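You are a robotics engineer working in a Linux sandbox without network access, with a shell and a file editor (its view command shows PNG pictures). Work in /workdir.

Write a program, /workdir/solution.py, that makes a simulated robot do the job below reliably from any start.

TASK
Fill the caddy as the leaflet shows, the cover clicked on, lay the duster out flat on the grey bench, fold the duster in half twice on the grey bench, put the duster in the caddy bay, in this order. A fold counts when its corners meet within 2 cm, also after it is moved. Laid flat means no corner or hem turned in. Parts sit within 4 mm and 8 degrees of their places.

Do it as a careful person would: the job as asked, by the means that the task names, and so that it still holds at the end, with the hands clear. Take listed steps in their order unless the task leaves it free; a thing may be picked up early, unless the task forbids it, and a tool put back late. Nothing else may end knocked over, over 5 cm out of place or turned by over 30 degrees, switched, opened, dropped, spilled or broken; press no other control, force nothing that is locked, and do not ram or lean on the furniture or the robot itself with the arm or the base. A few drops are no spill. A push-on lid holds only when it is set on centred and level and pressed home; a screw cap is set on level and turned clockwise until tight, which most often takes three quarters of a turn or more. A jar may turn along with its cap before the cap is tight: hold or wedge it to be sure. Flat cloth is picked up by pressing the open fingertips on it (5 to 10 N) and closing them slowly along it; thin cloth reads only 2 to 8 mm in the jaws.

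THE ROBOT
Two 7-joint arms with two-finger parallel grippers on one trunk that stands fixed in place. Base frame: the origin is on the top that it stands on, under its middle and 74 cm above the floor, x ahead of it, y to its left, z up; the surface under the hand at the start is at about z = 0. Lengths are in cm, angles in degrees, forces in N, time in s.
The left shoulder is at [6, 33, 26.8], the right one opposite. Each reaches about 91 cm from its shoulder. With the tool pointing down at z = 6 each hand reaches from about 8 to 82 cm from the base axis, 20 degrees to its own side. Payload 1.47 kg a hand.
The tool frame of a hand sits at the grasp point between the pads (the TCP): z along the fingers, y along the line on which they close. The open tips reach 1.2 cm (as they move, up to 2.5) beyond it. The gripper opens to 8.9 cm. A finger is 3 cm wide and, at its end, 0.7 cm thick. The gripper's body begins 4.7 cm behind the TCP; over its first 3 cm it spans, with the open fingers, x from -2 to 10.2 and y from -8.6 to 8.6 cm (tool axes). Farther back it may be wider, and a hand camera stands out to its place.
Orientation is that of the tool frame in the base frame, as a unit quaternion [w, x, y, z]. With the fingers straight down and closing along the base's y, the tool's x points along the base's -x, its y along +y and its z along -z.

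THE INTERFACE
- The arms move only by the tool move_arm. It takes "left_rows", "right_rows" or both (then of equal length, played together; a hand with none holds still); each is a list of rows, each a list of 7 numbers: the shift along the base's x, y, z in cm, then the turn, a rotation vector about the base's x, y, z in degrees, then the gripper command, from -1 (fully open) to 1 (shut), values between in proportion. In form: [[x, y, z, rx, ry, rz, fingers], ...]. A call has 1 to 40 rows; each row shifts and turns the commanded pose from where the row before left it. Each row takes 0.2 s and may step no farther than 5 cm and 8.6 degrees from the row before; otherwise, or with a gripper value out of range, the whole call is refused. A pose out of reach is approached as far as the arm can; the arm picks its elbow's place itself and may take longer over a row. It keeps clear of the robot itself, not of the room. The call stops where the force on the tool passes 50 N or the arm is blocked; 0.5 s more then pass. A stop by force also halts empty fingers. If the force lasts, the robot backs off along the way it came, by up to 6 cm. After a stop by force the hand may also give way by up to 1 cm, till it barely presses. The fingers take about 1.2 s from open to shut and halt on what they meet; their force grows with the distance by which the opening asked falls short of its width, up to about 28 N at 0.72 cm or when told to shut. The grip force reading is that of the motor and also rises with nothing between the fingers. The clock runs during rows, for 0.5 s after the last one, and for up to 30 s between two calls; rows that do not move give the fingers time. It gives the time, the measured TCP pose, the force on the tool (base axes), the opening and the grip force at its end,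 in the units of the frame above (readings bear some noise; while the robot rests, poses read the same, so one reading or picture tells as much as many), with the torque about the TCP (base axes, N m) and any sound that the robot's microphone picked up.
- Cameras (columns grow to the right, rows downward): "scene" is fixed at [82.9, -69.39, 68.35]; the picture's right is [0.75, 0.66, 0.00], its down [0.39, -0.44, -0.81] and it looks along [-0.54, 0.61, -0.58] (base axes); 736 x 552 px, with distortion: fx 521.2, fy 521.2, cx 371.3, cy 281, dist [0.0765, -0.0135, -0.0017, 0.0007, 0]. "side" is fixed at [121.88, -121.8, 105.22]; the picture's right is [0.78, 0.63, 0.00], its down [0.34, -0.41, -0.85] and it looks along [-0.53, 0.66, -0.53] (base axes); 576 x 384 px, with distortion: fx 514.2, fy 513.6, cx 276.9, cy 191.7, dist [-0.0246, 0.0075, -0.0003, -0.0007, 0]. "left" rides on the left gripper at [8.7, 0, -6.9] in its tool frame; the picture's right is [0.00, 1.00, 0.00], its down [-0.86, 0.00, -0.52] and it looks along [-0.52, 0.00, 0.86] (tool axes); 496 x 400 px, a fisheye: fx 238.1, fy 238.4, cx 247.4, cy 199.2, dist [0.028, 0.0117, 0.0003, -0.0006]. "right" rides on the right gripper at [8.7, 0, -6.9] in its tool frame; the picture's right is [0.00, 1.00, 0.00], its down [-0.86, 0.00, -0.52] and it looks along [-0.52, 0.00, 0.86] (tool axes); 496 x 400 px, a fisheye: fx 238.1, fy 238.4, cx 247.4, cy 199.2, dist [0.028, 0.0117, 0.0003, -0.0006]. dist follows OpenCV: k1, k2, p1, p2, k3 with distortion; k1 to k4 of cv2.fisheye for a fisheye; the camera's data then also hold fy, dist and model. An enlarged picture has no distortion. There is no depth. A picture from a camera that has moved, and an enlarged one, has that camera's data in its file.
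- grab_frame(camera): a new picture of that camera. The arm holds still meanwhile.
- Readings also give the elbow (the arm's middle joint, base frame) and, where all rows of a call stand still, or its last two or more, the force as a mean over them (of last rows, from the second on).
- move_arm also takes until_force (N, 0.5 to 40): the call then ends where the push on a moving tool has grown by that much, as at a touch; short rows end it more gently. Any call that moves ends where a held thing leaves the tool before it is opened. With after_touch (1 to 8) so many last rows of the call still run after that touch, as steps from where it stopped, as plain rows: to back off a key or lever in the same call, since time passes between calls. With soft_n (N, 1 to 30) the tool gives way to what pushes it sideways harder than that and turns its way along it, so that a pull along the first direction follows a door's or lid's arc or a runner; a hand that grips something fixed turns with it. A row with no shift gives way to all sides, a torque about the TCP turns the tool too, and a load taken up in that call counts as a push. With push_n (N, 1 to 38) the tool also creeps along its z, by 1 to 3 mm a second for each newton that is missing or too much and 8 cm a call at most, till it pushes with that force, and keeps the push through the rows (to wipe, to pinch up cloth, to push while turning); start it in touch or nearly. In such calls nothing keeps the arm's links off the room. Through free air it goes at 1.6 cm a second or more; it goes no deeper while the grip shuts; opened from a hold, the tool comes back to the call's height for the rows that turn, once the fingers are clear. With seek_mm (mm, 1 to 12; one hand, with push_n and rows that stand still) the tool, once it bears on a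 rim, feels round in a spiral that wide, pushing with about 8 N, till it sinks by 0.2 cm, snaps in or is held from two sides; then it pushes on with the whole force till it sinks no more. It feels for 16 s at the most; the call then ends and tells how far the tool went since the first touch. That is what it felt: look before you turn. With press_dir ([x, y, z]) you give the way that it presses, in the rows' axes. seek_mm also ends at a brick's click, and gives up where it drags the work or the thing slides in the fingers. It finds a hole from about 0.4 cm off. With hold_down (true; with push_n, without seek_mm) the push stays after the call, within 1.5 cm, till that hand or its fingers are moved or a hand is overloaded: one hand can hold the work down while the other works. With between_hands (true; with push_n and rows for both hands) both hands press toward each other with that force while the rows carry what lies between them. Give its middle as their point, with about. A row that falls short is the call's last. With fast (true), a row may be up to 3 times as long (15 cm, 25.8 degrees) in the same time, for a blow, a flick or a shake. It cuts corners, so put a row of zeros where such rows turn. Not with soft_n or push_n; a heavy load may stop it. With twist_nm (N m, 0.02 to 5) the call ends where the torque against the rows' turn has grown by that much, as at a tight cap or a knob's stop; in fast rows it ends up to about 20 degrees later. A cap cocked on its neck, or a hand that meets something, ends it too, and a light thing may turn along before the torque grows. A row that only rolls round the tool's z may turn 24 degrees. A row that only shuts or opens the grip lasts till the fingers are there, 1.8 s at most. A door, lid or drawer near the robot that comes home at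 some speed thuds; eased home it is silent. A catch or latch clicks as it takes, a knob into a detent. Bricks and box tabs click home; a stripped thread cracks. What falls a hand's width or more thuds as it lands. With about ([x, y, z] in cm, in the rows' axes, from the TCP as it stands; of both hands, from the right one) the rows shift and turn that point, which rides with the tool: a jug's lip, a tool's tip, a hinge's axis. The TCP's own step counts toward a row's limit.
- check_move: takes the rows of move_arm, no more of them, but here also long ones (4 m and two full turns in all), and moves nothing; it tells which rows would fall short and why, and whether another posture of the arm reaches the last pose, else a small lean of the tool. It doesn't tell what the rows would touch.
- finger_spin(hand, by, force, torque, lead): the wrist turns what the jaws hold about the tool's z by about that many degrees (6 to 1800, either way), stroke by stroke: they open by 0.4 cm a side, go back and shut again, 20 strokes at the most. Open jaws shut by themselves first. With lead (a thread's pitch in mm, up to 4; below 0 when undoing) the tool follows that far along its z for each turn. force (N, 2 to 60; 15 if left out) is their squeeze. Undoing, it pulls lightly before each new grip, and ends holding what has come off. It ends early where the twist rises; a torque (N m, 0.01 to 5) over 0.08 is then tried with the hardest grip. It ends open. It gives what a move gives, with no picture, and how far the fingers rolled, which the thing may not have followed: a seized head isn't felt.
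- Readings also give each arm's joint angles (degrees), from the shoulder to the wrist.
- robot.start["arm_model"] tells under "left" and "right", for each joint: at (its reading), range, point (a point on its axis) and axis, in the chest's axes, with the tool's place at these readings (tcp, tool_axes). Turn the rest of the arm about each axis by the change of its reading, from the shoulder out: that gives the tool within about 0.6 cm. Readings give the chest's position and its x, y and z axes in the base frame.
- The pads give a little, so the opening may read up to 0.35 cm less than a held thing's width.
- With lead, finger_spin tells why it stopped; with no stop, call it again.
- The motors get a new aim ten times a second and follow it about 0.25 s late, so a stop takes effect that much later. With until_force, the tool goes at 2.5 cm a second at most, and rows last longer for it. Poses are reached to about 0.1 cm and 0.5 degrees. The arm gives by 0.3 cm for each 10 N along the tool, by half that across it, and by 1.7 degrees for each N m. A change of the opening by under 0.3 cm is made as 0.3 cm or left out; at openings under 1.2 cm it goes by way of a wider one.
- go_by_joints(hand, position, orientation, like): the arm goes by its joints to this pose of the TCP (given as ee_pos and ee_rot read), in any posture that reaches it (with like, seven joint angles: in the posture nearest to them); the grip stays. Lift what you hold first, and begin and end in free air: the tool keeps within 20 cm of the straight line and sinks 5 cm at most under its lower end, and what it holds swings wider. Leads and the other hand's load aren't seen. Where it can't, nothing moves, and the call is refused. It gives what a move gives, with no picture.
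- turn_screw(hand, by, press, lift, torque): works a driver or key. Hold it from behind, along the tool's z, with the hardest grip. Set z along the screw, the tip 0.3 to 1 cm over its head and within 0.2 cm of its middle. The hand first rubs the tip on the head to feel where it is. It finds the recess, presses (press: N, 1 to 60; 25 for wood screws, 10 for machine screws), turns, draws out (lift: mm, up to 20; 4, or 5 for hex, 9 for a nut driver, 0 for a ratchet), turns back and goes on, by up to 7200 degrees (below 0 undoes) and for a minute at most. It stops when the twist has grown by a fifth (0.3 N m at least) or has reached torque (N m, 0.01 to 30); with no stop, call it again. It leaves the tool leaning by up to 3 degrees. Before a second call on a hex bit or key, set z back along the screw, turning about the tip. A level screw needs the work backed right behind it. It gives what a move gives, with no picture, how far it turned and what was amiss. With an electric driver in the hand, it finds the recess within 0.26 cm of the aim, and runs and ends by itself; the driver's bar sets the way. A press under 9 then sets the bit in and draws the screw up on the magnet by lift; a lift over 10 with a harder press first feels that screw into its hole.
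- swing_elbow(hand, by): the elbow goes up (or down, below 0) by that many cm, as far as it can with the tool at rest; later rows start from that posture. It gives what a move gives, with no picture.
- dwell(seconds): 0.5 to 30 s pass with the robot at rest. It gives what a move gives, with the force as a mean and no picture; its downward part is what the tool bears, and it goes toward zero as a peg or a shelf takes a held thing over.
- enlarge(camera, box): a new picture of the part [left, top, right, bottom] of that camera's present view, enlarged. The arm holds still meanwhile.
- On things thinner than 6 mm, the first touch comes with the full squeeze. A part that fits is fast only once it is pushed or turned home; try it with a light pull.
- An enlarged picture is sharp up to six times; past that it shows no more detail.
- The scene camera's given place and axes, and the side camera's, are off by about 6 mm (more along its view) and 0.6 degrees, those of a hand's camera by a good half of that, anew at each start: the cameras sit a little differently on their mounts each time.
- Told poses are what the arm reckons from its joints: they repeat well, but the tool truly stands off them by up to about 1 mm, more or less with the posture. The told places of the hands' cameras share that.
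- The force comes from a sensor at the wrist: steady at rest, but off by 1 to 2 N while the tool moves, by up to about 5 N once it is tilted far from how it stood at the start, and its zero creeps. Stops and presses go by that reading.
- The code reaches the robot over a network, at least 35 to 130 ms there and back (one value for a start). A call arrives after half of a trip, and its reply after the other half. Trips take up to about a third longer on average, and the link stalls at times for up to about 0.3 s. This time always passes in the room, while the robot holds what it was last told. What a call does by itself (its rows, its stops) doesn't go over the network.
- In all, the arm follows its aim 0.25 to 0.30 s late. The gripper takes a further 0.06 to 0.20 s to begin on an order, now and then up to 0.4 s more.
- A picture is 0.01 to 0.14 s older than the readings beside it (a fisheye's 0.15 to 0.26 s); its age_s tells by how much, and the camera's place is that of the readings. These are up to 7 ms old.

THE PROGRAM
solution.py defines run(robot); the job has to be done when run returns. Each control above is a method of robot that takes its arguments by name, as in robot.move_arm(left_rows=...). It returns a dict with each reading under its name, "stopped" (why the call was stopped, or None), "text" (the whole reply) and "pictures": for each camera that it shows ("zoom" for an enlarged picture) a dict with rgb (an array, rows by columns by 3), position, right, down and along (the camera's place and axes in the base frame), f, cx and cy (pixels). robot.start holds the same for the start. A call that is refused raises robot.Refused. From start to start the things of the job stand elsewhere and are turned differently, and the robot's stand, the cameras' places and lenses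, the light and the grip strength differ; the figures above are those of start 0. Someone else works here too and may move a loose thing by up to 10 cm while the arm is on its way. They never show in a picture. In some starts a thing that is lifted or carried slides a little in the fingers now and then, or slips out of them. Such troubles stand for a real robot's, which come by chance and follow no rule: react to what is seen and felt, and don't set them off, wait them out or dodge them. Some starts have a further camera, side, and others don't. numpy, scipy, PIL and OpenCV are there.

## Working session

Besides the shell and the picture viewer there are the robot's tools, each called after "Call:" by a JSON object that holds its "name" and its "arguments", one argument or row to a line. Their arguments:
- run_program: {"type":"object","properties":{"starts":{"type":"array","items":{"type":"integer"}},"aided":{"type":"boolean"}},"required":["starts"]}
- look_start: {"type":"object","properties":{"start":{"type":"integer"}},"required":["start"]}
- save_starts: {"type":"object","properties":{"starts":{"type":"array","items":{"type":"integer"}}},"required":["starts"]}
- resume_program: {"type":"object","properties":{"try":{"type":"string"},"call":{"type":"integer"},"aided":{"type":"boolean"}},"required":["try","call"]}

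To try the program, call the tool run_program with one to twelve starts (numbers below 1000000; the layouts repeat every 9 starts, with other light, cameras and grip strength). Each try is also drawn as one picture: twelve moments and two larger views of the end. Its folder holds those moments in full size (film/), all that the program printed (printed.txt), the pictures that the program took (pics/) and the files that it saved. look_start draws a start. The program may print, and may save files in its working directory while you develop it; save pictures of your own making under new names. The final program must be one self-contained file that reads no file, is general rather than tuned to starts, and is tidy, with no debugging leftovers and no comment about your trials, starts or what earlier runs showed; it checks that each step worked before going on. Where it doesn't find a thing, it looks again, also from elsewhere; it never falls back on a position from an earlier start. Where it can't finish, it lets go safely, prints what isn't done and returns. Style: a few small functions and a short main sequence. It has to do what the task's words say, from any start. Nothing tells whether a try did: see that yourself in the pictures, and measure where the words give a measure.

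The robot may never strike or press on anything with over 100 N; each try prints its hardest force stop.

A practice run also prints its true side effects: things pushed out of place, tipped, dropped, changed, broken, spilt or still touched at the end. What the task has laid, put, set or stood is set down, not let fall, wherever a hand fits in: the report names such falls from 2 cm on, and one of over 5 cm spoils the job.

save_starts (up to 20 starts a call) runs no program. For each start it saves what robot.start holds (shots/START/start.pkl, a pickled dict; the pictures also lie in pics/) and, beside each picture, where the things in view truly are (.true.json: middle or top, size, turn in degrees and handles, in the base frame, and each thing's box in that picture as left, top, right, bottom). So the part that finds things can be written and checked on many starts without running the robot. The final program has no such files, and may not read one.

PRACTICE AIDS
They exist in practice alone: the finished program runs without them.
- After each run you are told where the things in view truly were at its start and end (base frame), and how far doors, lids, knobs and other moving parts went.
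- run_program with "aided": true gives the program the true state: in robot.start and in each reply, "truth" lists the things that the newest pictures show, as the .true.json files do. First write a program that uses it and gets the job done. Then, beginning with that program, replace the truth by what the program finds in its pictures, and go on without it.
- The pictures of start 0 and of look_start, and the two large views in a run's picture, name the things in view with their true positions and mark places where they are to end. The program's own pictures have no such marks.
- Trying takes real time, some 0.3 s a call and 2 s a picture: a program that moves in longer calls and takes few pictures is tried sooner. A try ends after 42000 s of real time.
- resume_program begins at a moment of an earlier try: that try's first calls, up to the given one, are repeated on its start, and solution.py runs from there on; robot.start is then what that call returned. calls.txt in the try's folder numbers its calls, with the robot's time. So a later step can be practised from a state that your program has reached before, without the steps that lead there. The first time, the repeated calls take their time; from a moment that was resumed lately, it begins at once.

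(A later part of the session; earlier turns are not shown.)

```bash
cd /workdir && cat src/c_sight.py src/d_things.py src/e_eyes.py
```

```text
# ---------------------------------------------------------------- pictures

# Hue, its spread and the least strength of each colour, after balancing on the grey bench.
COLOURS = {'red': (0, 11, .33), 'orange': (20, 8.5, .35), 'wood': (33, 7, .18), 'yellow': (46, 9, .3),
           'green': (148, 26, .04), 'teal': (179, 13, .23), 'blue': (203, 12, .27)}


class View:
    """A hand camera's picture. The fix is that camera's shift and turn on its mount."""

    def __init__(self, picture, hand, fix):
        self.picture, self.hand, self.fix = picture, hand, fix
        self.origin = np.array(picture['position'])
        self.axes = np.array([picture['right'], picture['down'], picture['along']])
        rgb = cv2.GaussianBlur(picture['rgb'].astype(np.float32), (0, 0), .8) + 4
        grey = rgb[(rgb.min(2) > .7 * rgb.max(2)) & (rgb.max(2) > 40)]
        if len(grey):
            rgb /= np.median(grey / grey.mean(1, keepdims=True), axis=0)
        self.rgb, self.maps = rgb, {}

    def local(self, points):
        return ((points - self.origin) @ self.axes.T - self.fix[:3]) @ turn(self.fix[3:], 1)

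    def project(self, points):
        ray, picture = self.local(points), self.picture
        scale = 1 / np.maximum(ray[..., 2], 1e-3)
        if picture.get('model') == 'fisheye':
            aside = np.hypot(ray[..., 0], ray[..., 1]) + 1e-9
            angle = np.arctan2(aside, ray[..., 2])
            scale = angle * np.polyval([*picture['dist'][::-1], 1], angle ** 2) / aside
        focus = picture['f'], picture.get('fy', picture['f'])
        return ray[..., :2] * scale[..., None] * focus + (picture['cx'], picture['cy'])

    def likeness(self, colour):
        """A picture that is higher by about 1 where it has this colour."""
        if colour not in self.maps:
            red, green, blue = np.moveaxis(self.rgb, 2, 0)
            if colour == 'white':
                self.maps[colour] = 3.5 * np.log(self.rgb.min(2)) - np.clip(11 * np.log(green / red), 0, 1)
            elif colour == 'dark':
                self.maps[colour] = np.clip(1.6 * np.log(np.median(green) / self.rgb.max(2)) - .8, 0, 1)
            elif colour == 'felt':
                self.maps[colour] = -2.2 * np.log(self.rgb.max(2)) - 2 * self.likeness('red')
            else:
                hue, spread, strength = COLOURS[colour]
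                tint = (red - (green + blue) / 2 + .866j * (green - blue)) / self.rgb.max(2) / np.exp(1j * np.radians(hue))
                self.maps[colour] = (np.clip(tint.real / strength - .5, 0, 1)
                                     * np.clip(2.5 - 2 * np.abs(np.angle(tint, deg=True)) / spread, 0, 1))
        return self.maps[colour]

    def read(self, colour, pixels):
        """The likeness at these pixels, NaN outside the picture."""
        return map_coordinates(self.likeness(colour), [pixels[..., 1], pixels[..., 0]], order=1, cval=np.nan)


class Piece:
    """A convex solid of one colour, in the frame of the thing that it belongs to."""

    def __init__(self, colour, points):
        self.colour, self.points, self.hull = colour, np.array(points), ConvexHull(points)
        self.middle = self.points.mean(0)

    def outline(self, eye):
        """Evenly spaced points on the outline that the eye sees, and its outward normals."""
        front = self.hull.equations @ [*eye, 1] > 0
        facet, corner = np.nonzero(front[:, None] & ~front[self.hull.neighbors])
        start, end = (self.points[self.hull.simplices[facet, corner - k]] for k in (1, 2))
        normals = np.cross(end - start, start - eye)
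        lengths = np.linalg.norm(normals, axis=1) / np.linalg.norm(start - eye, axis=1)
        normals = unit(normals * np.sign((normals * (start - self.middle)).sum(1, keepdims=True)))
        marks = np.r_[0, np.cumsum(lengths)]
        count = int(12 * np.sqrt(marks[-1]))
        share, edge = np.modf(np.interp((np.arange(count) + .5) * marks[-1] / count, marks, np.arange(len(marks))))
        edge = edge.astype(int)
        return start[edge] + share[:, None] * (end - start)[edge], normals[edge]

    def met(self, eye, points):
        """How far along the ray to each point it enters this piece (1 at the point, inf if never)."""
        near, far = self.hull.equations @ [*eye, 1], np.c_[points, np.ones(len(points))] @ self.hull.equations.T
        share = near / (near - far + 1e-12)
        enter, leave = np.where(near > far, share, -np.inf).max(1), np.where(near > far, np.inf, share).min(1)
        return np.where(enter < leave, enter, np.inf)


def barrel(colour, *rings, x=0, y=0):
    return Piece(colour, [radius * heading(a) + (x, y, z) for radius, z in rings for a in range(0, 360, 15)])


def block(colour, length, width, low, high, x=0, y=0):
    return Piece(colour, list(product((x - length / 2, x + length / 2), (y - width / 2, y + width / 2), (low, high))))


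def edges(view, pieces, pose, span):
    """Looks across a thing's outline, span cm each way, for the edges in the picture.

    Gives the outline's points and normals, the edges' offsets from them, and how clear the edges are.
    """
    p, axes = pose
    eye, found = (view.origin - p) @ axes, []
    step = max(.025, .6 * np.linalg.norm(eye) / view.picture['f'], span / 25)
    count = int(np.ceil(span / step))
    offsets = step * np.arange(-count - 3, count + 4)
    for piece in pieces:
        points, normals = piece.outline(eye)
        seen = np.ones(len(points), bool)
        for other in pieces:
            if other is not piece:
                seen &= other.met(eye, points + .15 * normals) > (9 if other.colour == piece.colour else .985)
        points, normals = p + points[seen] @ axes.T, normals[seen] @ axes.T
        line = view.read(piece.colour, view.project(points[:, None] + offsets[:, None] * normals[:, None]))
        drop = sum(weight * (line[:, 3 - k:-3 - k] - line[:, 3 + k:][:, :2 * count + 1])
                   for k, weight in ((1, .25), (2, .45), (3, .3)))
        best = np.argmax(np.nan_to_num(drop) * (1 - .4 * (offsets[3:-3] / offsets[-4]) ** 2), 1)
        found.append(np.c_[points, normals, offsets[3:-3][best], np.clip(drop[np.arange(len(best)), best], 0, 1)])
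    found = np.concatenate(found)
    found = found[np.isfinite(found[:, 7])]
    return found[:, :3], found[:, 3:6], found[:, 6], found[:, 7]


def fit(views, pieces, pose, loose, spans, fixes=()):
    """Moves a pose, and the cameras' fixes if given, till the outlines lie on the pictures' edges.

    loose tells how freely it may shift along and turn about x, y and z. Gives the pose and a score up to 1.
    """
    p, axes = pose
    slack = np.r_[loose, [.3, .3, .3, .35, .35, .35] * len(fixes)]
    moved = np.r_[np.zeros(6), np.ravel(fixes)]
    for span in spans:
        rows, gaps, weights = [], [], []
        centre = p + axes @ pieces[0].middle
        for view in views:
            points, normals, offsets, clear = edges(view, pieces, (p, axes), span)
            levers = np.radians(np.cross(points - centre, normals))
            camera = -np.c_[normals @ view.axes.T, np.radians(np.cross(points - view.origin, normals)) @ view.axes.T]
            rows.append(np.hstack([normals, levers] + [camera * (fix is view.fix) for fix in fixes]))
            gaps.append(offsets)
            weights.append(clear ** 2)
        rows, gaps, weights = map(np.concatenate, (rows, gaps, weights))
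        change, noise = np.zeros(len(slack)), .05 + span / 4
        for _ in range(5):
            trust = weights / (noise ** 2 + (gaps - rows @ change) ** 2) / 5
            change = np.linalg.solve((rows.T * trust) @ rows + np.diag(slack ** -2.), (rows.T * trust) @ gaps - moved / slack ** 2)
        moved += change
        axes = turn(change[3:6], 1) @ axes
        p = centre + change[:3] - axes @ pieces[0].middle
        for k, fix in enumerate(fixes, 1):
            fix[:] = moved[6 * k:6 * k + 6]
    clear = np.concatenate([edges(view, pieces, (p, axes), spans[-1] / 2)[3] for view in views])
    return (p, axes), clear.sum() / max(len(clear), 20)


def spots(views, piece, around, radius, heights):
    """The places where two views agree on a patch of a piece's colour and size, each with its long direction."""
    size = np.median(np.ptp(piece.points, axis=0)) / 2
    step = np.clip(size / 2.5, .3, 1.5)
    across = np.arange(-radius, radius, step)
    grid = np.stack(np.meshgrid(around[0] + across, around[1] + across, heights, indexing='ij'), -1)
    cuts = np.array([view.read(piece.colour, view.project(grid)) for view in views])
    seen = np.isfinite(cuts)
    cuts = np.where(seen, cuts, np.median(cuts[seen]) if seen.any() else 0)
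    inner, outer = (gaussian_filter(cuts, (0, k * size / step, k * size / step, 0)) for k in (.5, 1.3))
    votes, shared = np.sort((inner - outer) * seen, 0)[-2], np.sort(cuts, 0)[-2]
    while votes.max() > .08:
        best = np.unravel_index(votes.argmax(), votes.shape)
        away = grid - grid[best]
        distance = np.linalg.norm(away, axis=3)
        patch = away[(distance < np.ptp(piece.points, axis=0).max() * .8) & (shared > shared[best] - .5)]
        yield grid[best], bearing(np.linalg.eigh(np.cov(patch[:, :2].T, bias=True))[1][:, 1])
        votes[distance < 2.5 * size] = 0

# ---------------------------------------------------------------- things

def marker(colour):
    """The cap, and as much of the barrel as shows above a socket."""
    return [barrel(colour, (.68, 7.4), (.68, 11.1), (.5, 11.25)), barrel('white', (.66, 3.4), (.66, 7.4))]


# Each thing stands on its frame's origin, and is looked for by its first piece.
SHAPES = {
    'caddy': [block('teal', 28.05, 20.05, 0, .6), block('teal', 20.1, 20.1, 0, 2.55, x=4.05),
              barrel('teal', (2.42, .6), (2.42, 3.9), x=-10, y=6.85),
              barrel('orange', (1.1, .6), (1.1, 4.05), x=-8, y=1.2)],
    'board': [block('wood', 8.4, 2.9, .9, 3.75, x=4.3, y=5), block('green', 20, 20, .2, .9)],
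    'bottle': [barrel('blue', (1.87, 0), (1.87, 8.25), (1.3, 8.55)), barrel('white', (1.1, 8.55), (1.1, 9.8), (.67, 11.4))],
    'cover': [barrel('white', (1.45, 3.3), (1.45, 3.35))],
    'black marker': marker('dark'),
    'orange marker': marker('orange'),
    'eraser': [block('red', 6.9, 3.55, .7, 3.15), block('felt', 6.9, 3.5, 0, .7)],
}
# The ways in which a thing can lie besides upright, as turns about its x and y.
TUMBLES = {'bottle': [(0, 90)], 'black marker': [(0, 90)], 'orange marker': [(0, 90)],
           'eraser': [(90, 0), (180, 0), (0, 90)]}
# The score from which a fit counts.
SURE = {'caddy': .55, 'board': .45, 'bottle': .5, 'cover': .82, 'black marker': .53, 'orange marker': .53, 'eraser': .47}
FLAT = (3, 3, .01, .01, .01, 20)
LEVEL = (2, 2, 2, .01, .01, 20)
FREE = (2, 2, 2, 20, 20, 20)


def find(views, name, around, radius):
    """The pose of a thing that best fits the views, and its score."""
    pieces, best = SHAPES[name], (None, 0)
    spans = np.geomspace(max(np.ptp(piece.points) for piece in pieces) / 4 + .3, .2, 7)
    fixed = name in ('caddy', 'board')
    heights = pieces[0].middle[2:] if fixed else np.arange(.7, 13)
    for place, long_way in islice(spots(views, pieces[0], around, radius, heights), 12 if pieces[0].colour == 'dark' else 5):
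        for tumble, yaw, loose in product([(0, 0)] + TUMBLES.get(name, []), (long_way, long_way + 180),
                                          [FLAT] if fixed else [LEVEL, FREE]):
            axes = turn(UP, yaw) @ turn((*tumble, 0), 1)
            pose, score = fit(views, pieces, (place - axes @ pieces[0].middle, axes), loose, spans)
            if min((pose[0] + piece.points @ pose[1].T)[:, 2].min() for piece in pieces) < -.7:
                continue
            if score - .04 * (loose is FREE) > best[1]:
                best = pose, score - .04 * (loose is FREE)
    return best


def posts_of(name, pose):
    """Posts that cover a thing."""
    for piece in SHAPES[name]:
        points = pose[0] + piece.points @ pose[1].T
        ways = np.linalg.eigh(np.cov(points[:, :2].T))[1]
        radius, length = np.ptp(points[:, :2] @ ways, axis=0) / 2
        if points[:, 2].max() > 1:
            for along in np.linspace(radius - length, length - radius, round(2 * length / radius - 1)):
                yield *points.mean(0)[:2] + along * ways[:, 1], radius, points[:, 2].max()


class Eyes:
    """Looks with the hands' cameras, and keeps the poses of the things found."""

    def __init__(self, rig):
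        self.rig, self.poses, self.looks = rig, {}, 0
        self.fix = {h: np.zeros(6) for h in HANDS}
        self.first = {h: (rig.pose(h), self.shoot(h)) for h in HANDS}

    def shoot(self, hand, target=None, span=None):
        """The hand camera's whole view, or an enlarged one of span cm round a target."""
        if span is None:
            return View(self.rig.robot.grab_frame(camera=hand)['pictures'][hand], hand, self.fix[hand])
        (then, first), now = self.first[hand], self.rig.pose(hand)
        point, size = then[0] + then[1] @ now[1].T @ (target - now[0]), np.array(first.rgb.shape[1::-1])
        half = min(first.picture['f'] * np.arctan(span / 2 / np.linalg.norm(point - first.origin)), size[1] / 2 - 10)
        middle = np.clip(first.project(point), half, size - 1 - half)
        box = np.r_[middle - half, middle + half].astype(int).tolist()
        return View(self.rig.robot.enlarge(camera=hand, box=box)['pictures']['zoom'], hand, self.fix[hand])

    def look(self, target, span=None, count=2, hands=HANDS, distance=38):
        """Views of a place from different sides, and from others at each call."""
        views, taken, self.looks = [], [], self.looks + 1
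        for _ in range(count):
            options = []
            for hand, yaw, tilt in product(hands, range(0, 360, 30), (-10, 10, 30)):
                axes = down(yaw, tilt)
                p = target - axes @ ((8.7, 0, -6.9) + distance * np.array([-.33, 0, .945]))
                cost = (sum(3 * max(0, heading(yaw) @ heading(other) + .5) for other in taken) + (tilt + 10) / 30
                        + heading(yaw) @ heading(137 * self.looks) / 3)
                if p[0] > 12 and abs(p[1]) < 55:
                    options.append((cost, {hand: [(p, axes, OPEN)]}, hand, yaw))
            _, _, hand, yaw = self.rig.take_up(options)
            taken.append(yaw)
            views.append(self.shoot(hand, target, span))
        return views

    def note(self, name, pose):
        self.poses[name], self.rig.posts[name] = pose, list(posts_of(name, pose))

    def survey(self):
        """Finds the caddy and the board, and from the caddy's outline how the cameras sit on the hands."""
        views = [view for hand, y in zip(HANDS, (20, -20))
                 for view in self.look(np.array([33, y, 0]), hands=[hand], distance=50)]
        for name in ('caddy', 'board'):
            pose, score = find(views, name, (35, 0), 65)
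            if score < SURE[name] / 2:
                raise Setback(f'the {name} is not in sight')
            self.note(name, pose)
        pose = self.poses['caddy']
        views = [view for hand in HANDS for view in self.look(pose[0], 42, 3, [hand])]
        pose, score = fit(views, SHAPES['caddy'], pose, FLAT, [1.5, 1, .6, .3, .2, .15], list(self.fix.values()))
        if score < SURE['caddy']:
            raise Setback('the caddy is not clear to see')
        self.note('caddy', pose)
        return 'board' in self.spot(['board'], self.poses['board'][0])

    def spot(self, names, place):
        """Looks round a place, notes those of the things that lie there, and tells which they are."""
        views = self.look(at_height(place, 3), 36)
        fits = {name: find(views, name, place, 17) for name in names}
        found = [name for name in names if fits[name][1] > SURE[name]]
        for name in found:
            self.note(name, fits[name][0])
        return found

    def search(self, name, others, places):
        """Looks for a thing at likely places, then all over the bench."""
        grid = sorted(product((18, 38, 58), range(-40, 41, 20)), key=lambda p: np.hypot(*(p - places[0][:2])))
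        for place in places * 2 + grid:
            try:
                if name in self.spot([name, *others], place):
                    return
            except (Setback, self.rig.robot.Refused):
                continue
        raise Setback(f'the {name} is not to be found')

    def review_caddy(self):
        """Looks at the caddy's seats and notes where it now stands. Gives the views."""
        pose = self.poses['caddy']
        views = self.look(pose[0] + pose[1] @ (-8, 0, 4), 38)
        pose, score = fit(views, SHAPES['caddy'], pose, FLAT, [3, 2, 1, .6, .3, .2, .15])
        if score > SURE['caddy']:
            self.note('caddy', pose)
        else:
            self.search('caddy', [], [pose[0]])
        return views

    def confirm(self, hand, name):
        """Checks from where the hand is that a thing has stayed in its place."""
        pieces, (p, axes) = SHAPES[name], self.poses[name]
        view = self.shoot(hand, p + axes @ pieces[0].middle, 12 + np.ptp(pieces[0].points))
        pose, score = fit([view], pieces, (p, axes), FLAT, [1, .6, .3, .2])
        if score < .3 or np.linalg.norm(pose[0] - p) > .65:
            raise Setback(f'the {name} has moved')
```

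```bash
cd /workdir && cat src/f_parts.py src/z_main.py dev/spy.py build.sh; ls dev; cat /tmp/pl.py /tmp/c2.py /tmp/c1.py
```

```text
# ---------------------------------------------------------------- filling the caddy

# In the leaflet's order: the grip's height on the part, the part's seat in the caddy, and what it goes onto.
Part = namedtuple('Part', 'grip seat onto')
PARTS = {'bottle': Part(7.1, (-10, 6.9, .6), 'caddy'),
         'cover': Part(3.1, (-10, 6.9, 9.15), 'bottle'),
         'black marker': Part(9, (-12.35, 1.2, .6), 'caddy'),
         'orange marker': Part(9, (-8, 1.2, .6), 'caddy'),
         'eraser': Part(4.1, (-9.9, -5.6, .6), 'caddy')}
STILL = [0] * 7


def seat(eyes, name):
    p, axes = eyes.poses['caddy']
    return p + axes @ PARTS[name].seat, axes @ turn(UP, 90)


def passes(rig, name, feet):
    """Whether a part whose foot takes this way clears all that stands about."""
    way = np.concatenate([np.linspace(*leg, 40) for leg in zip(feet, feet[1:])])
    posts = np.array([post for other, posts in rig.posts.items() if other != name for post in posts])
    aside = np.linalg.norm(way[:, None, :2] - posts[:, :2], axis=2) - posts[:, 2]
    reach = np.ptp(SHAPES[name][0].points[:, :2]) / 2 + .8
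    return not ((aside < reach) & (way[:, 2:] < posts[:, 3] + .5)).any()


def transfers(rig, name, pose, goal):
    """The strokes that could take a part, standing or lying, to its seat."""
    upright, boxy = pose[1][2, 2] > .9, name == 'eraser'
    grip = PARTS[name].grip * UP if upright else SHAPES[name][0].middle
    start, end = pose[0] + pose[1] @ grip, goal[0] + grip
    lifted = at_height(start, pose[0][2] + 4 + grip[2])
    for yaw, tilt, level in product(range(0, 360, 90 if boxy else 15),
                                    (-35, -20, 0, 20, 35) if upright else (-45, -32, 0, 32, 45), (9, 15)):
        first, height = pose[1] @ down(yaw, tilt), max(level + grip[2], lifted[2])
        if first[2, 2] > -.5 or abs(first[2, 1]) > .35:
            continue
        back = first[:, 2] / first[2, 2]
        high, over = lifted + (height - lifted[2]) * back, at_height(end, height)
        if not passes(rig, name, [lifted - grip, high - grip, over - grip]):
            continue
        width = round(np.ptp(SHAPES[name][0].points @ down(yaw)[:, 1]), 1)
        opening = min(width + 1.7, OPEN)
        pick = [(start + rise * back, first, opening) for rise in (max(HOVER - start[2], 9), 5.5, 0)]
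        for hand, spin in product(HANDS, range(0, 360, 180 if boxy else 30)):
            last = goal[1] @ turn(UP, spin) @ down(yaw, tilt)
            swing = np.arccos(np.clip((np.trace(last @ first.T) - 1) / 2, -1, 1))
            path = pick + [(lifted, first, width), (high, first, width), (over, last, width), (end, last, width),
                           (end - 6 * last[:, 2], last, opening)]
            if swing < 3:
                yield abs(tilt) / 25 + swing / 3 + level / 20 + width, {hand: path}, hand


def carry(rig, hand, path, **how):
    """Moves with a part in the shut fingers, and goes on if it has only slid in them."""
    for p, axes, _ in path:
        for _ in range(3):
            stopped = rig.follow({hand: [(p, axes, 0)]}, **how)
            if rig.width(hand) < .8:
                raise Setback('the part slipped out')
            if 'left the tool' not in str(stopped):
                break
        if stopped and 'until_force' not in how:
            raise Setback(stopped)


def insert(rig, hand, waypoint):
    """Lowers a part till it bears, and feels for the hole if that is too high."""
    p, axes, _ = waypoint
    for force in (4, 6):
        carry(rig, hand, [(p - 1.5 * UP, axes, 0)], pace=.4, until_force=force)
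        if rig.pose(hand)[0][2] < p[2] + .5:
            return
    rig.play({hand: [STILL] * 3}, push_n=10, seek_mm=5, press_dir=[0, 0, -1])


def transfer(rig, eyes, name):
    """Takes a part to its seat; if the way there is spoilt, it is put back."""
    options = transfers(rig, name, eyes.poses[name], seat(eyes, name))
    _, stroke, hand = rig.take_up(options, ignore=(name, 'caddy', PARTS[name].onto))
    _, near, grasp, lifted, high, over, placed, clear = stroke[hand]
    eyes.confirm(hand, name)
    rig.move({hand: [near]})
    eyes.confirm(hand, name)
    rig.follow({hand: [grasp]}, pace=.5, until_force=6)
    if np.linalg.norm(rig.pose(hand)[0] - grasp[0]) > 1.6:
        raise Setback(f'the fingers met something above the {name}')
    rig.grip([hand], 0)
    if abs(rig.width(hand) - placed[2]) > .6:
        raise Setback(f'the {name} is not in the fingers')
    try:
        carry(rig, hand, [lifted, high, over])
        eyes.confirm(hand, 'caddy')
    except Setback:
        if rig.width(hand) > .8:
            carry(rig, hand, [high, lifted])
            insert(rig, hand, grasp)
            rig.grip([hand], grasp[2])
        raise
    rig.sounds = ''
    insert(rig, hand, placed)
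    rig.grip([hand], clear[2])
    rig.move({hand: [clear]})
    eyes.note(name, seat(eyes, name))


def press_cover(rig, eyes):
    """Presses on the cover with the shut fingertips, ever harder, unless or until it is heard to snap on."""
    def clicked():
        return rig.sounds.rfind('snap') > rig.sounds.rfind('pop')

    if clicked():
        return
    top = seat(eyes, 'cover')[0] + 3.4 * UP
    options = []
    for hand, yaw, tilt in product(HANDS, range(0, 360, 30), (0, 15)):
        axes = down(yaw, tilt)
        tips = top + 1.5 * np.sign(tilt) * axes[:, 0]
        options.append((tilt / 5, {hand: [by_tips(tips + rise * UP, axes, 0) for rise in (7, 1)]}, hand))
    _, stroke, hand = rig.take_up(options, ignore=('cover', 'bottle'))
    eyes.confirm(hand, 'cover')
    rig.move(stroke)
    for force in (10, 18, 26, 33, 38):
        if not clicked():
            rig.play({hand: [STILL] * 8}, push_n=force, press_dir=[0, 0, -1])
    rig.rise()


def stow(rig, eyes, name, again):
    """Puts one part in its seat and looks whether it is there. On a later go it first looks where it has got to."""
    if again or name not in eyes.poses:
        under_hand = min((rig.pose(hand)[0] for hand in HANDS), key=lambda p: p[2])
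        places = [under_hand] * again + [eyes.poses[thing][0] for thing in (name, 'board', 'caddy') if thing in eyes.poses]
        eyes.search(name, list(PARTS)[list(PARTS).index(name) + 1:], places)
    if again:
        eyes.review_caddy()
    p, axes = eyes.poses[name]
    if np.abs(p - seat(eyes, name)[0]).max() > .65 or axes[2, 2] < .98:
        transfer(rig, eyes, name)
    if name == 'cover':
        press_cover(rig, eyes)
    views = eyes.review_caddy()
    pose, score = fit(views, SHAPES[name], seat(eyes, name), LEVEL, [.6, .4, .25, .15])
    return score > .45 and np.abs(pose[0] - seat(eyes, name)[0]).max() < .65


# ---------------------------------------------------------------- the job

def persist(rig, what, tries, step):
    """Repeats a step till it tells that it has worked, letting go after each setback."""
    for attempt in range(tries):
        rig.whim = attempt
        try:
            if step(attempt > 0):
                return True
        except (Setback, rig.robot.Refused) as setback:
            print(f'Setback ({what}): {setback}')
            rig.let_go()
    print(f'Not done: {what}')
    return False


def run(robot):
    rig = Rig(robot)
    eyes = Eyes(rig)
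    if persist(rig, 'finding the caddy and the board', 4, lambda again: eyes.survey()):
        for name in PARTS:
            if not persist(rig, f'placing the {name}', 6, lambda again: stow(rig, eyes, name, again)):
                break

# ---- dev spy
import builtins, pickle, time
np.set_printoptions(precision=2,suppress=True,linewidth=200)
_LOG=open('log.txt','w'); _RIG=[]; _VIEWS=[]
def note(*a): builtins.print('[%.0f #%d]'%(_RIG[0].now['t'],_N[0]) if _RIG else '',*a,file=_LOG,flush=True)
def print(*a): note('PRINT',*a); builtins.print(*a)
_N=[0]
def _wrap(owner,name,show):
    f=owner[name] if isinstance(owner,dict) else getattr(owner,name)
    def g(*a,**k):
        r=f(*a,**k); show(r,*a,**k); return r
    if isinstance(owner,dict): owner[name]=g
    else: setattr(owner,name,g)
class _Robot:
    def __init__(s,r): s._r=r; s.start=r.start; s.Refused=r.Refused
    def __getattr__(s,n):
        def f(**k):
            _N[0]+=1
            try: x=getattr(s._r,n)(**k)
            except s.Refused as e: note('REFUSED',n,{a:np.round(b,1).tolist() if a!='hand' else b for a,b in k.items() if 'rows' not in a},str(e)[:100]); raise
            s.last=x
            ex=[l[:160] for l in x['text'].split('\n') if not l.startswith(('t:','left_','right_','chest','hardest','head pan','stops so','stopped','left joints','right joints'))] if n in('move_arm','go_by_joints') else []
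            if n in('move_arm','go_by_joints') and (x['stopped'] or ex or len([a for a in k if 'rows' not in a]) and n=='move_arm'):
                note(' ',n,{a:b for a,b in k.items() if 'rows' not in a and n=='move_arm'},*[f"{h[0]} {np.array(x[h+'_ee_pos'])} F{np.array(x[h+'_force']).round(1)} w{x[h+'_grip_width']}" for h in HANDS if h+'_rows' in k or k.get('hand')==h],(x['stopped'] or '')[:60],*ex)
            return x
        return f
_wrap(Rig,'__init__',lambda r,s,*a:_RIG.append(s))
_IN=[0]
_find=find
def find(views,name,*a):
    _IN[0]=1; r=_find(views,name,*a); _IN[0]=0
    note('find',name,r[0] and r[0][0],r[0] and 'yaw %.0f up %.2f'%(bearing(r[0][1][:,0]),r[0][1][2,2]),'%.2f'%r[1]); return r
_wrap(globals(),'fit',lambda r,views,pieces,pose,*a:_IN[0] or note('fit',len(views),[n for n in SHAPES if SHAPES[n] is pieces],r[0][0]-pose[0],'%.2f'%r[1]))
_wrap(Eyes,'shoot',lambda v,s,h,*a:_VIEWS.append(dict(n=_N[0],hand=h,pic=v.picture,fix=v.fix.copy(),truth=s.rig.robot.last.get('truth'),poses=dict(s.poses))))
_wrap(Rig,'choose',lambda r,s,*a,**k:len(next(iter(r[1].values())))>1 and note('chose %.2f'%r[0],list(r[1]),'room',s.margins([r[1]],*a[1:],**k)))
_run=run
def run(robot):
    t0=time.time()
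    try: _run(_Robot(robot))
    finally:
        note('END real %.0f'%(time.time()-t0)); pickle.dump(_VIEWS,open('views.pkl','wb'))
#!/bin/sh
cat src/*.py "$@" > solution.py
e1.py
e10.py
e11.py
e12.py
e13.py
e14.py
e15.py
e16.py
e17.py
e18.py
e19.py
e2.py
e3.py
e4.py
e5.py
e6.py
e7.py
e8.py
e9.py
kin.py
lib0.py
p1.py
p2.py
p3.py
p4.py
p5.py
p6.py
plib.py
s3.py
s5.py
spy.py
vis0.py
vload.py
exec(open('/workdir/dev/vload.py').read())
import json
TR={'bottle':'pump bottle','cover':'pump cover','black marker':'slim black marker','orange marker':'slim orange marker','eraser':'red eraser','caddy':'cleaning caddy','board':'small parts board'}
def setup(s):
    st=pickle.load(open(f'/workdir/shots/{s}/start.pkl','rb'))
    class R: start=st
    rig=Rig(R); eyes=Eyes.__new__(Eyes); eyes.rig=rig; eyes.poses={}
    T={}
    for f in glob.glob(f'/workdir/shots/{s}/pics/*.true.json'):
        j=json.load(open(f)); j=j if isinstance(j,list) else j.get('things',j)
        T.update({x['name']:x for x in j})
    for k,n in TR.items(): t=T[n]; eyes.note(k,(at_height(t['centre'],t['foot_top_z'][0]),turn(UP,t['yaw'])))
    return rig,eyes,T
if __name__=='__main__':
  for s in (0,2,3):
    rig,eyes,T=setup(s); out=[]
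    for n in PARTS:
        t0=time.time(); ig=(n,'caddy',PARTS[n].onto)
        try:
            c,st,h=rig.choose(transfers(rig,n,eyes.poses[n],seat(eyes,n)),ig); A=st[h][2][1]
            out.append(f"{n[:3]} {h[0]} z{st[h][4][0][2]-PARTS[n].grip:.0f} t{np.degrees(np.arccos(-A[2,2])):.0f} r{rig.margins([st],ig)[0]:.1f} {time.time()-t0:.1f}s |")
        except Setback: out.append(n+' NONE')
        eyes.note(n,seat(eyes,n))
    print(s,*out)
__name__='x'
exec(open('/tmp/pl.py').read())
def strokes(pts,n,L,roll,taus=(0,15,30)):
    e=unit(pts[0]-pts[1])
    for hands,cams,tau in product((HANDS,HANDS[::-1]),product((1,-1),(1,-1)),product(taus,taus)):
        st={}
        for h,p,out,cam,t in zip(hands,pts,(e,-e),cams,tau):
            A=down(bearing(cam*out),cam*t)
            st[h]=[by_tips(p+s*n+z*UP,lean(bearing(n),r*roll)@A,w) for s,z,r,w in ((2.75,16,0,4.5),(2.75,.5,0,4.5),(8.6,7,.33,0),(15.6,9.5,.8,0),(L-7,7,1,0),(L-3.8,3,1,0),(L-.5,6,1,3.2),(L,14,.5,3.2))]
        yield st,(hands[0][0],cams,tau)
for s in (0,2,8):
    rig,eyes,T=setup(s)
    for m in PARTS: eyes.note(m,seat(eyes,m))
    p,A=eyes.poses['caddy']; v,u=A[:,0],-A[:,1]   # along bench, toward front
    c=p-30.5*v-4.5*u
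    print('layout',s,c)
    for name,n in (('front',u),('back',-u),('toCaddy',v),('toBoard',-v)):
        e=np.cross(UP,n); out=[]
        for kind,offs in (('f1',(13.2,-13.2)),('f2+',(13.2,3.5)),('f2-',(-3.5,-13.2))):
            o=kind+':'
            for roll in (45,25,0):
                S=list(strokes([c-14.8*n+k*e for k in offs],n,29.6,roll)); r=rig.margins([x[0] for x in S]); k=r.argmax()
                o+=' %.1f'%r[k]
            out.append(o+' '+str(S[k][1]).replace(' ',''))
        print('  ',name,' | '.join(out))
exec(open('/workdir/dev/vload.py').read())
ims=[]
for f in ('039_start31','039_start38','040_start44'):
    D=pickle.load(open(f'/workdir/runs/{f}/views.pkl','rb'))
    fix={v['hand']:v['fix'] for v in D}; V=[View(v['pic'],v['hand'],fix[v['hand']]) for v in D[2:6]]
    print([v['pic']['rgb'].shape for v in D[:9]])
    c={'31':(27,3),'38':(28,11),'44':(27,13)}[f[-2:]]
    a=np.arange(-18,18,.08); G=np.stack(np.meshgrid(c[0]-a,c[1]-a,[.4],indexing='ij'),-1)[:,:,0]
    P=V[0].project(G).astype(np.float32)
    ims.append(np.clip(cv2.remap(V[0].rgb,P[...,0],P[...,1],cv2.INTER_CUBIC)[...,::-1]*1.3,0,255).astype(np.uint8))
    M=np.array([v.read('yellow',v.project(G)) for v in V])
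    ims.append(np.dstack([np.nanmin(M,0),np.nanmean(M,0),np.nanmax(M,0)]).__mul__(255).astype(np.uint8))
mont(ims,cols=4,w=450)
```

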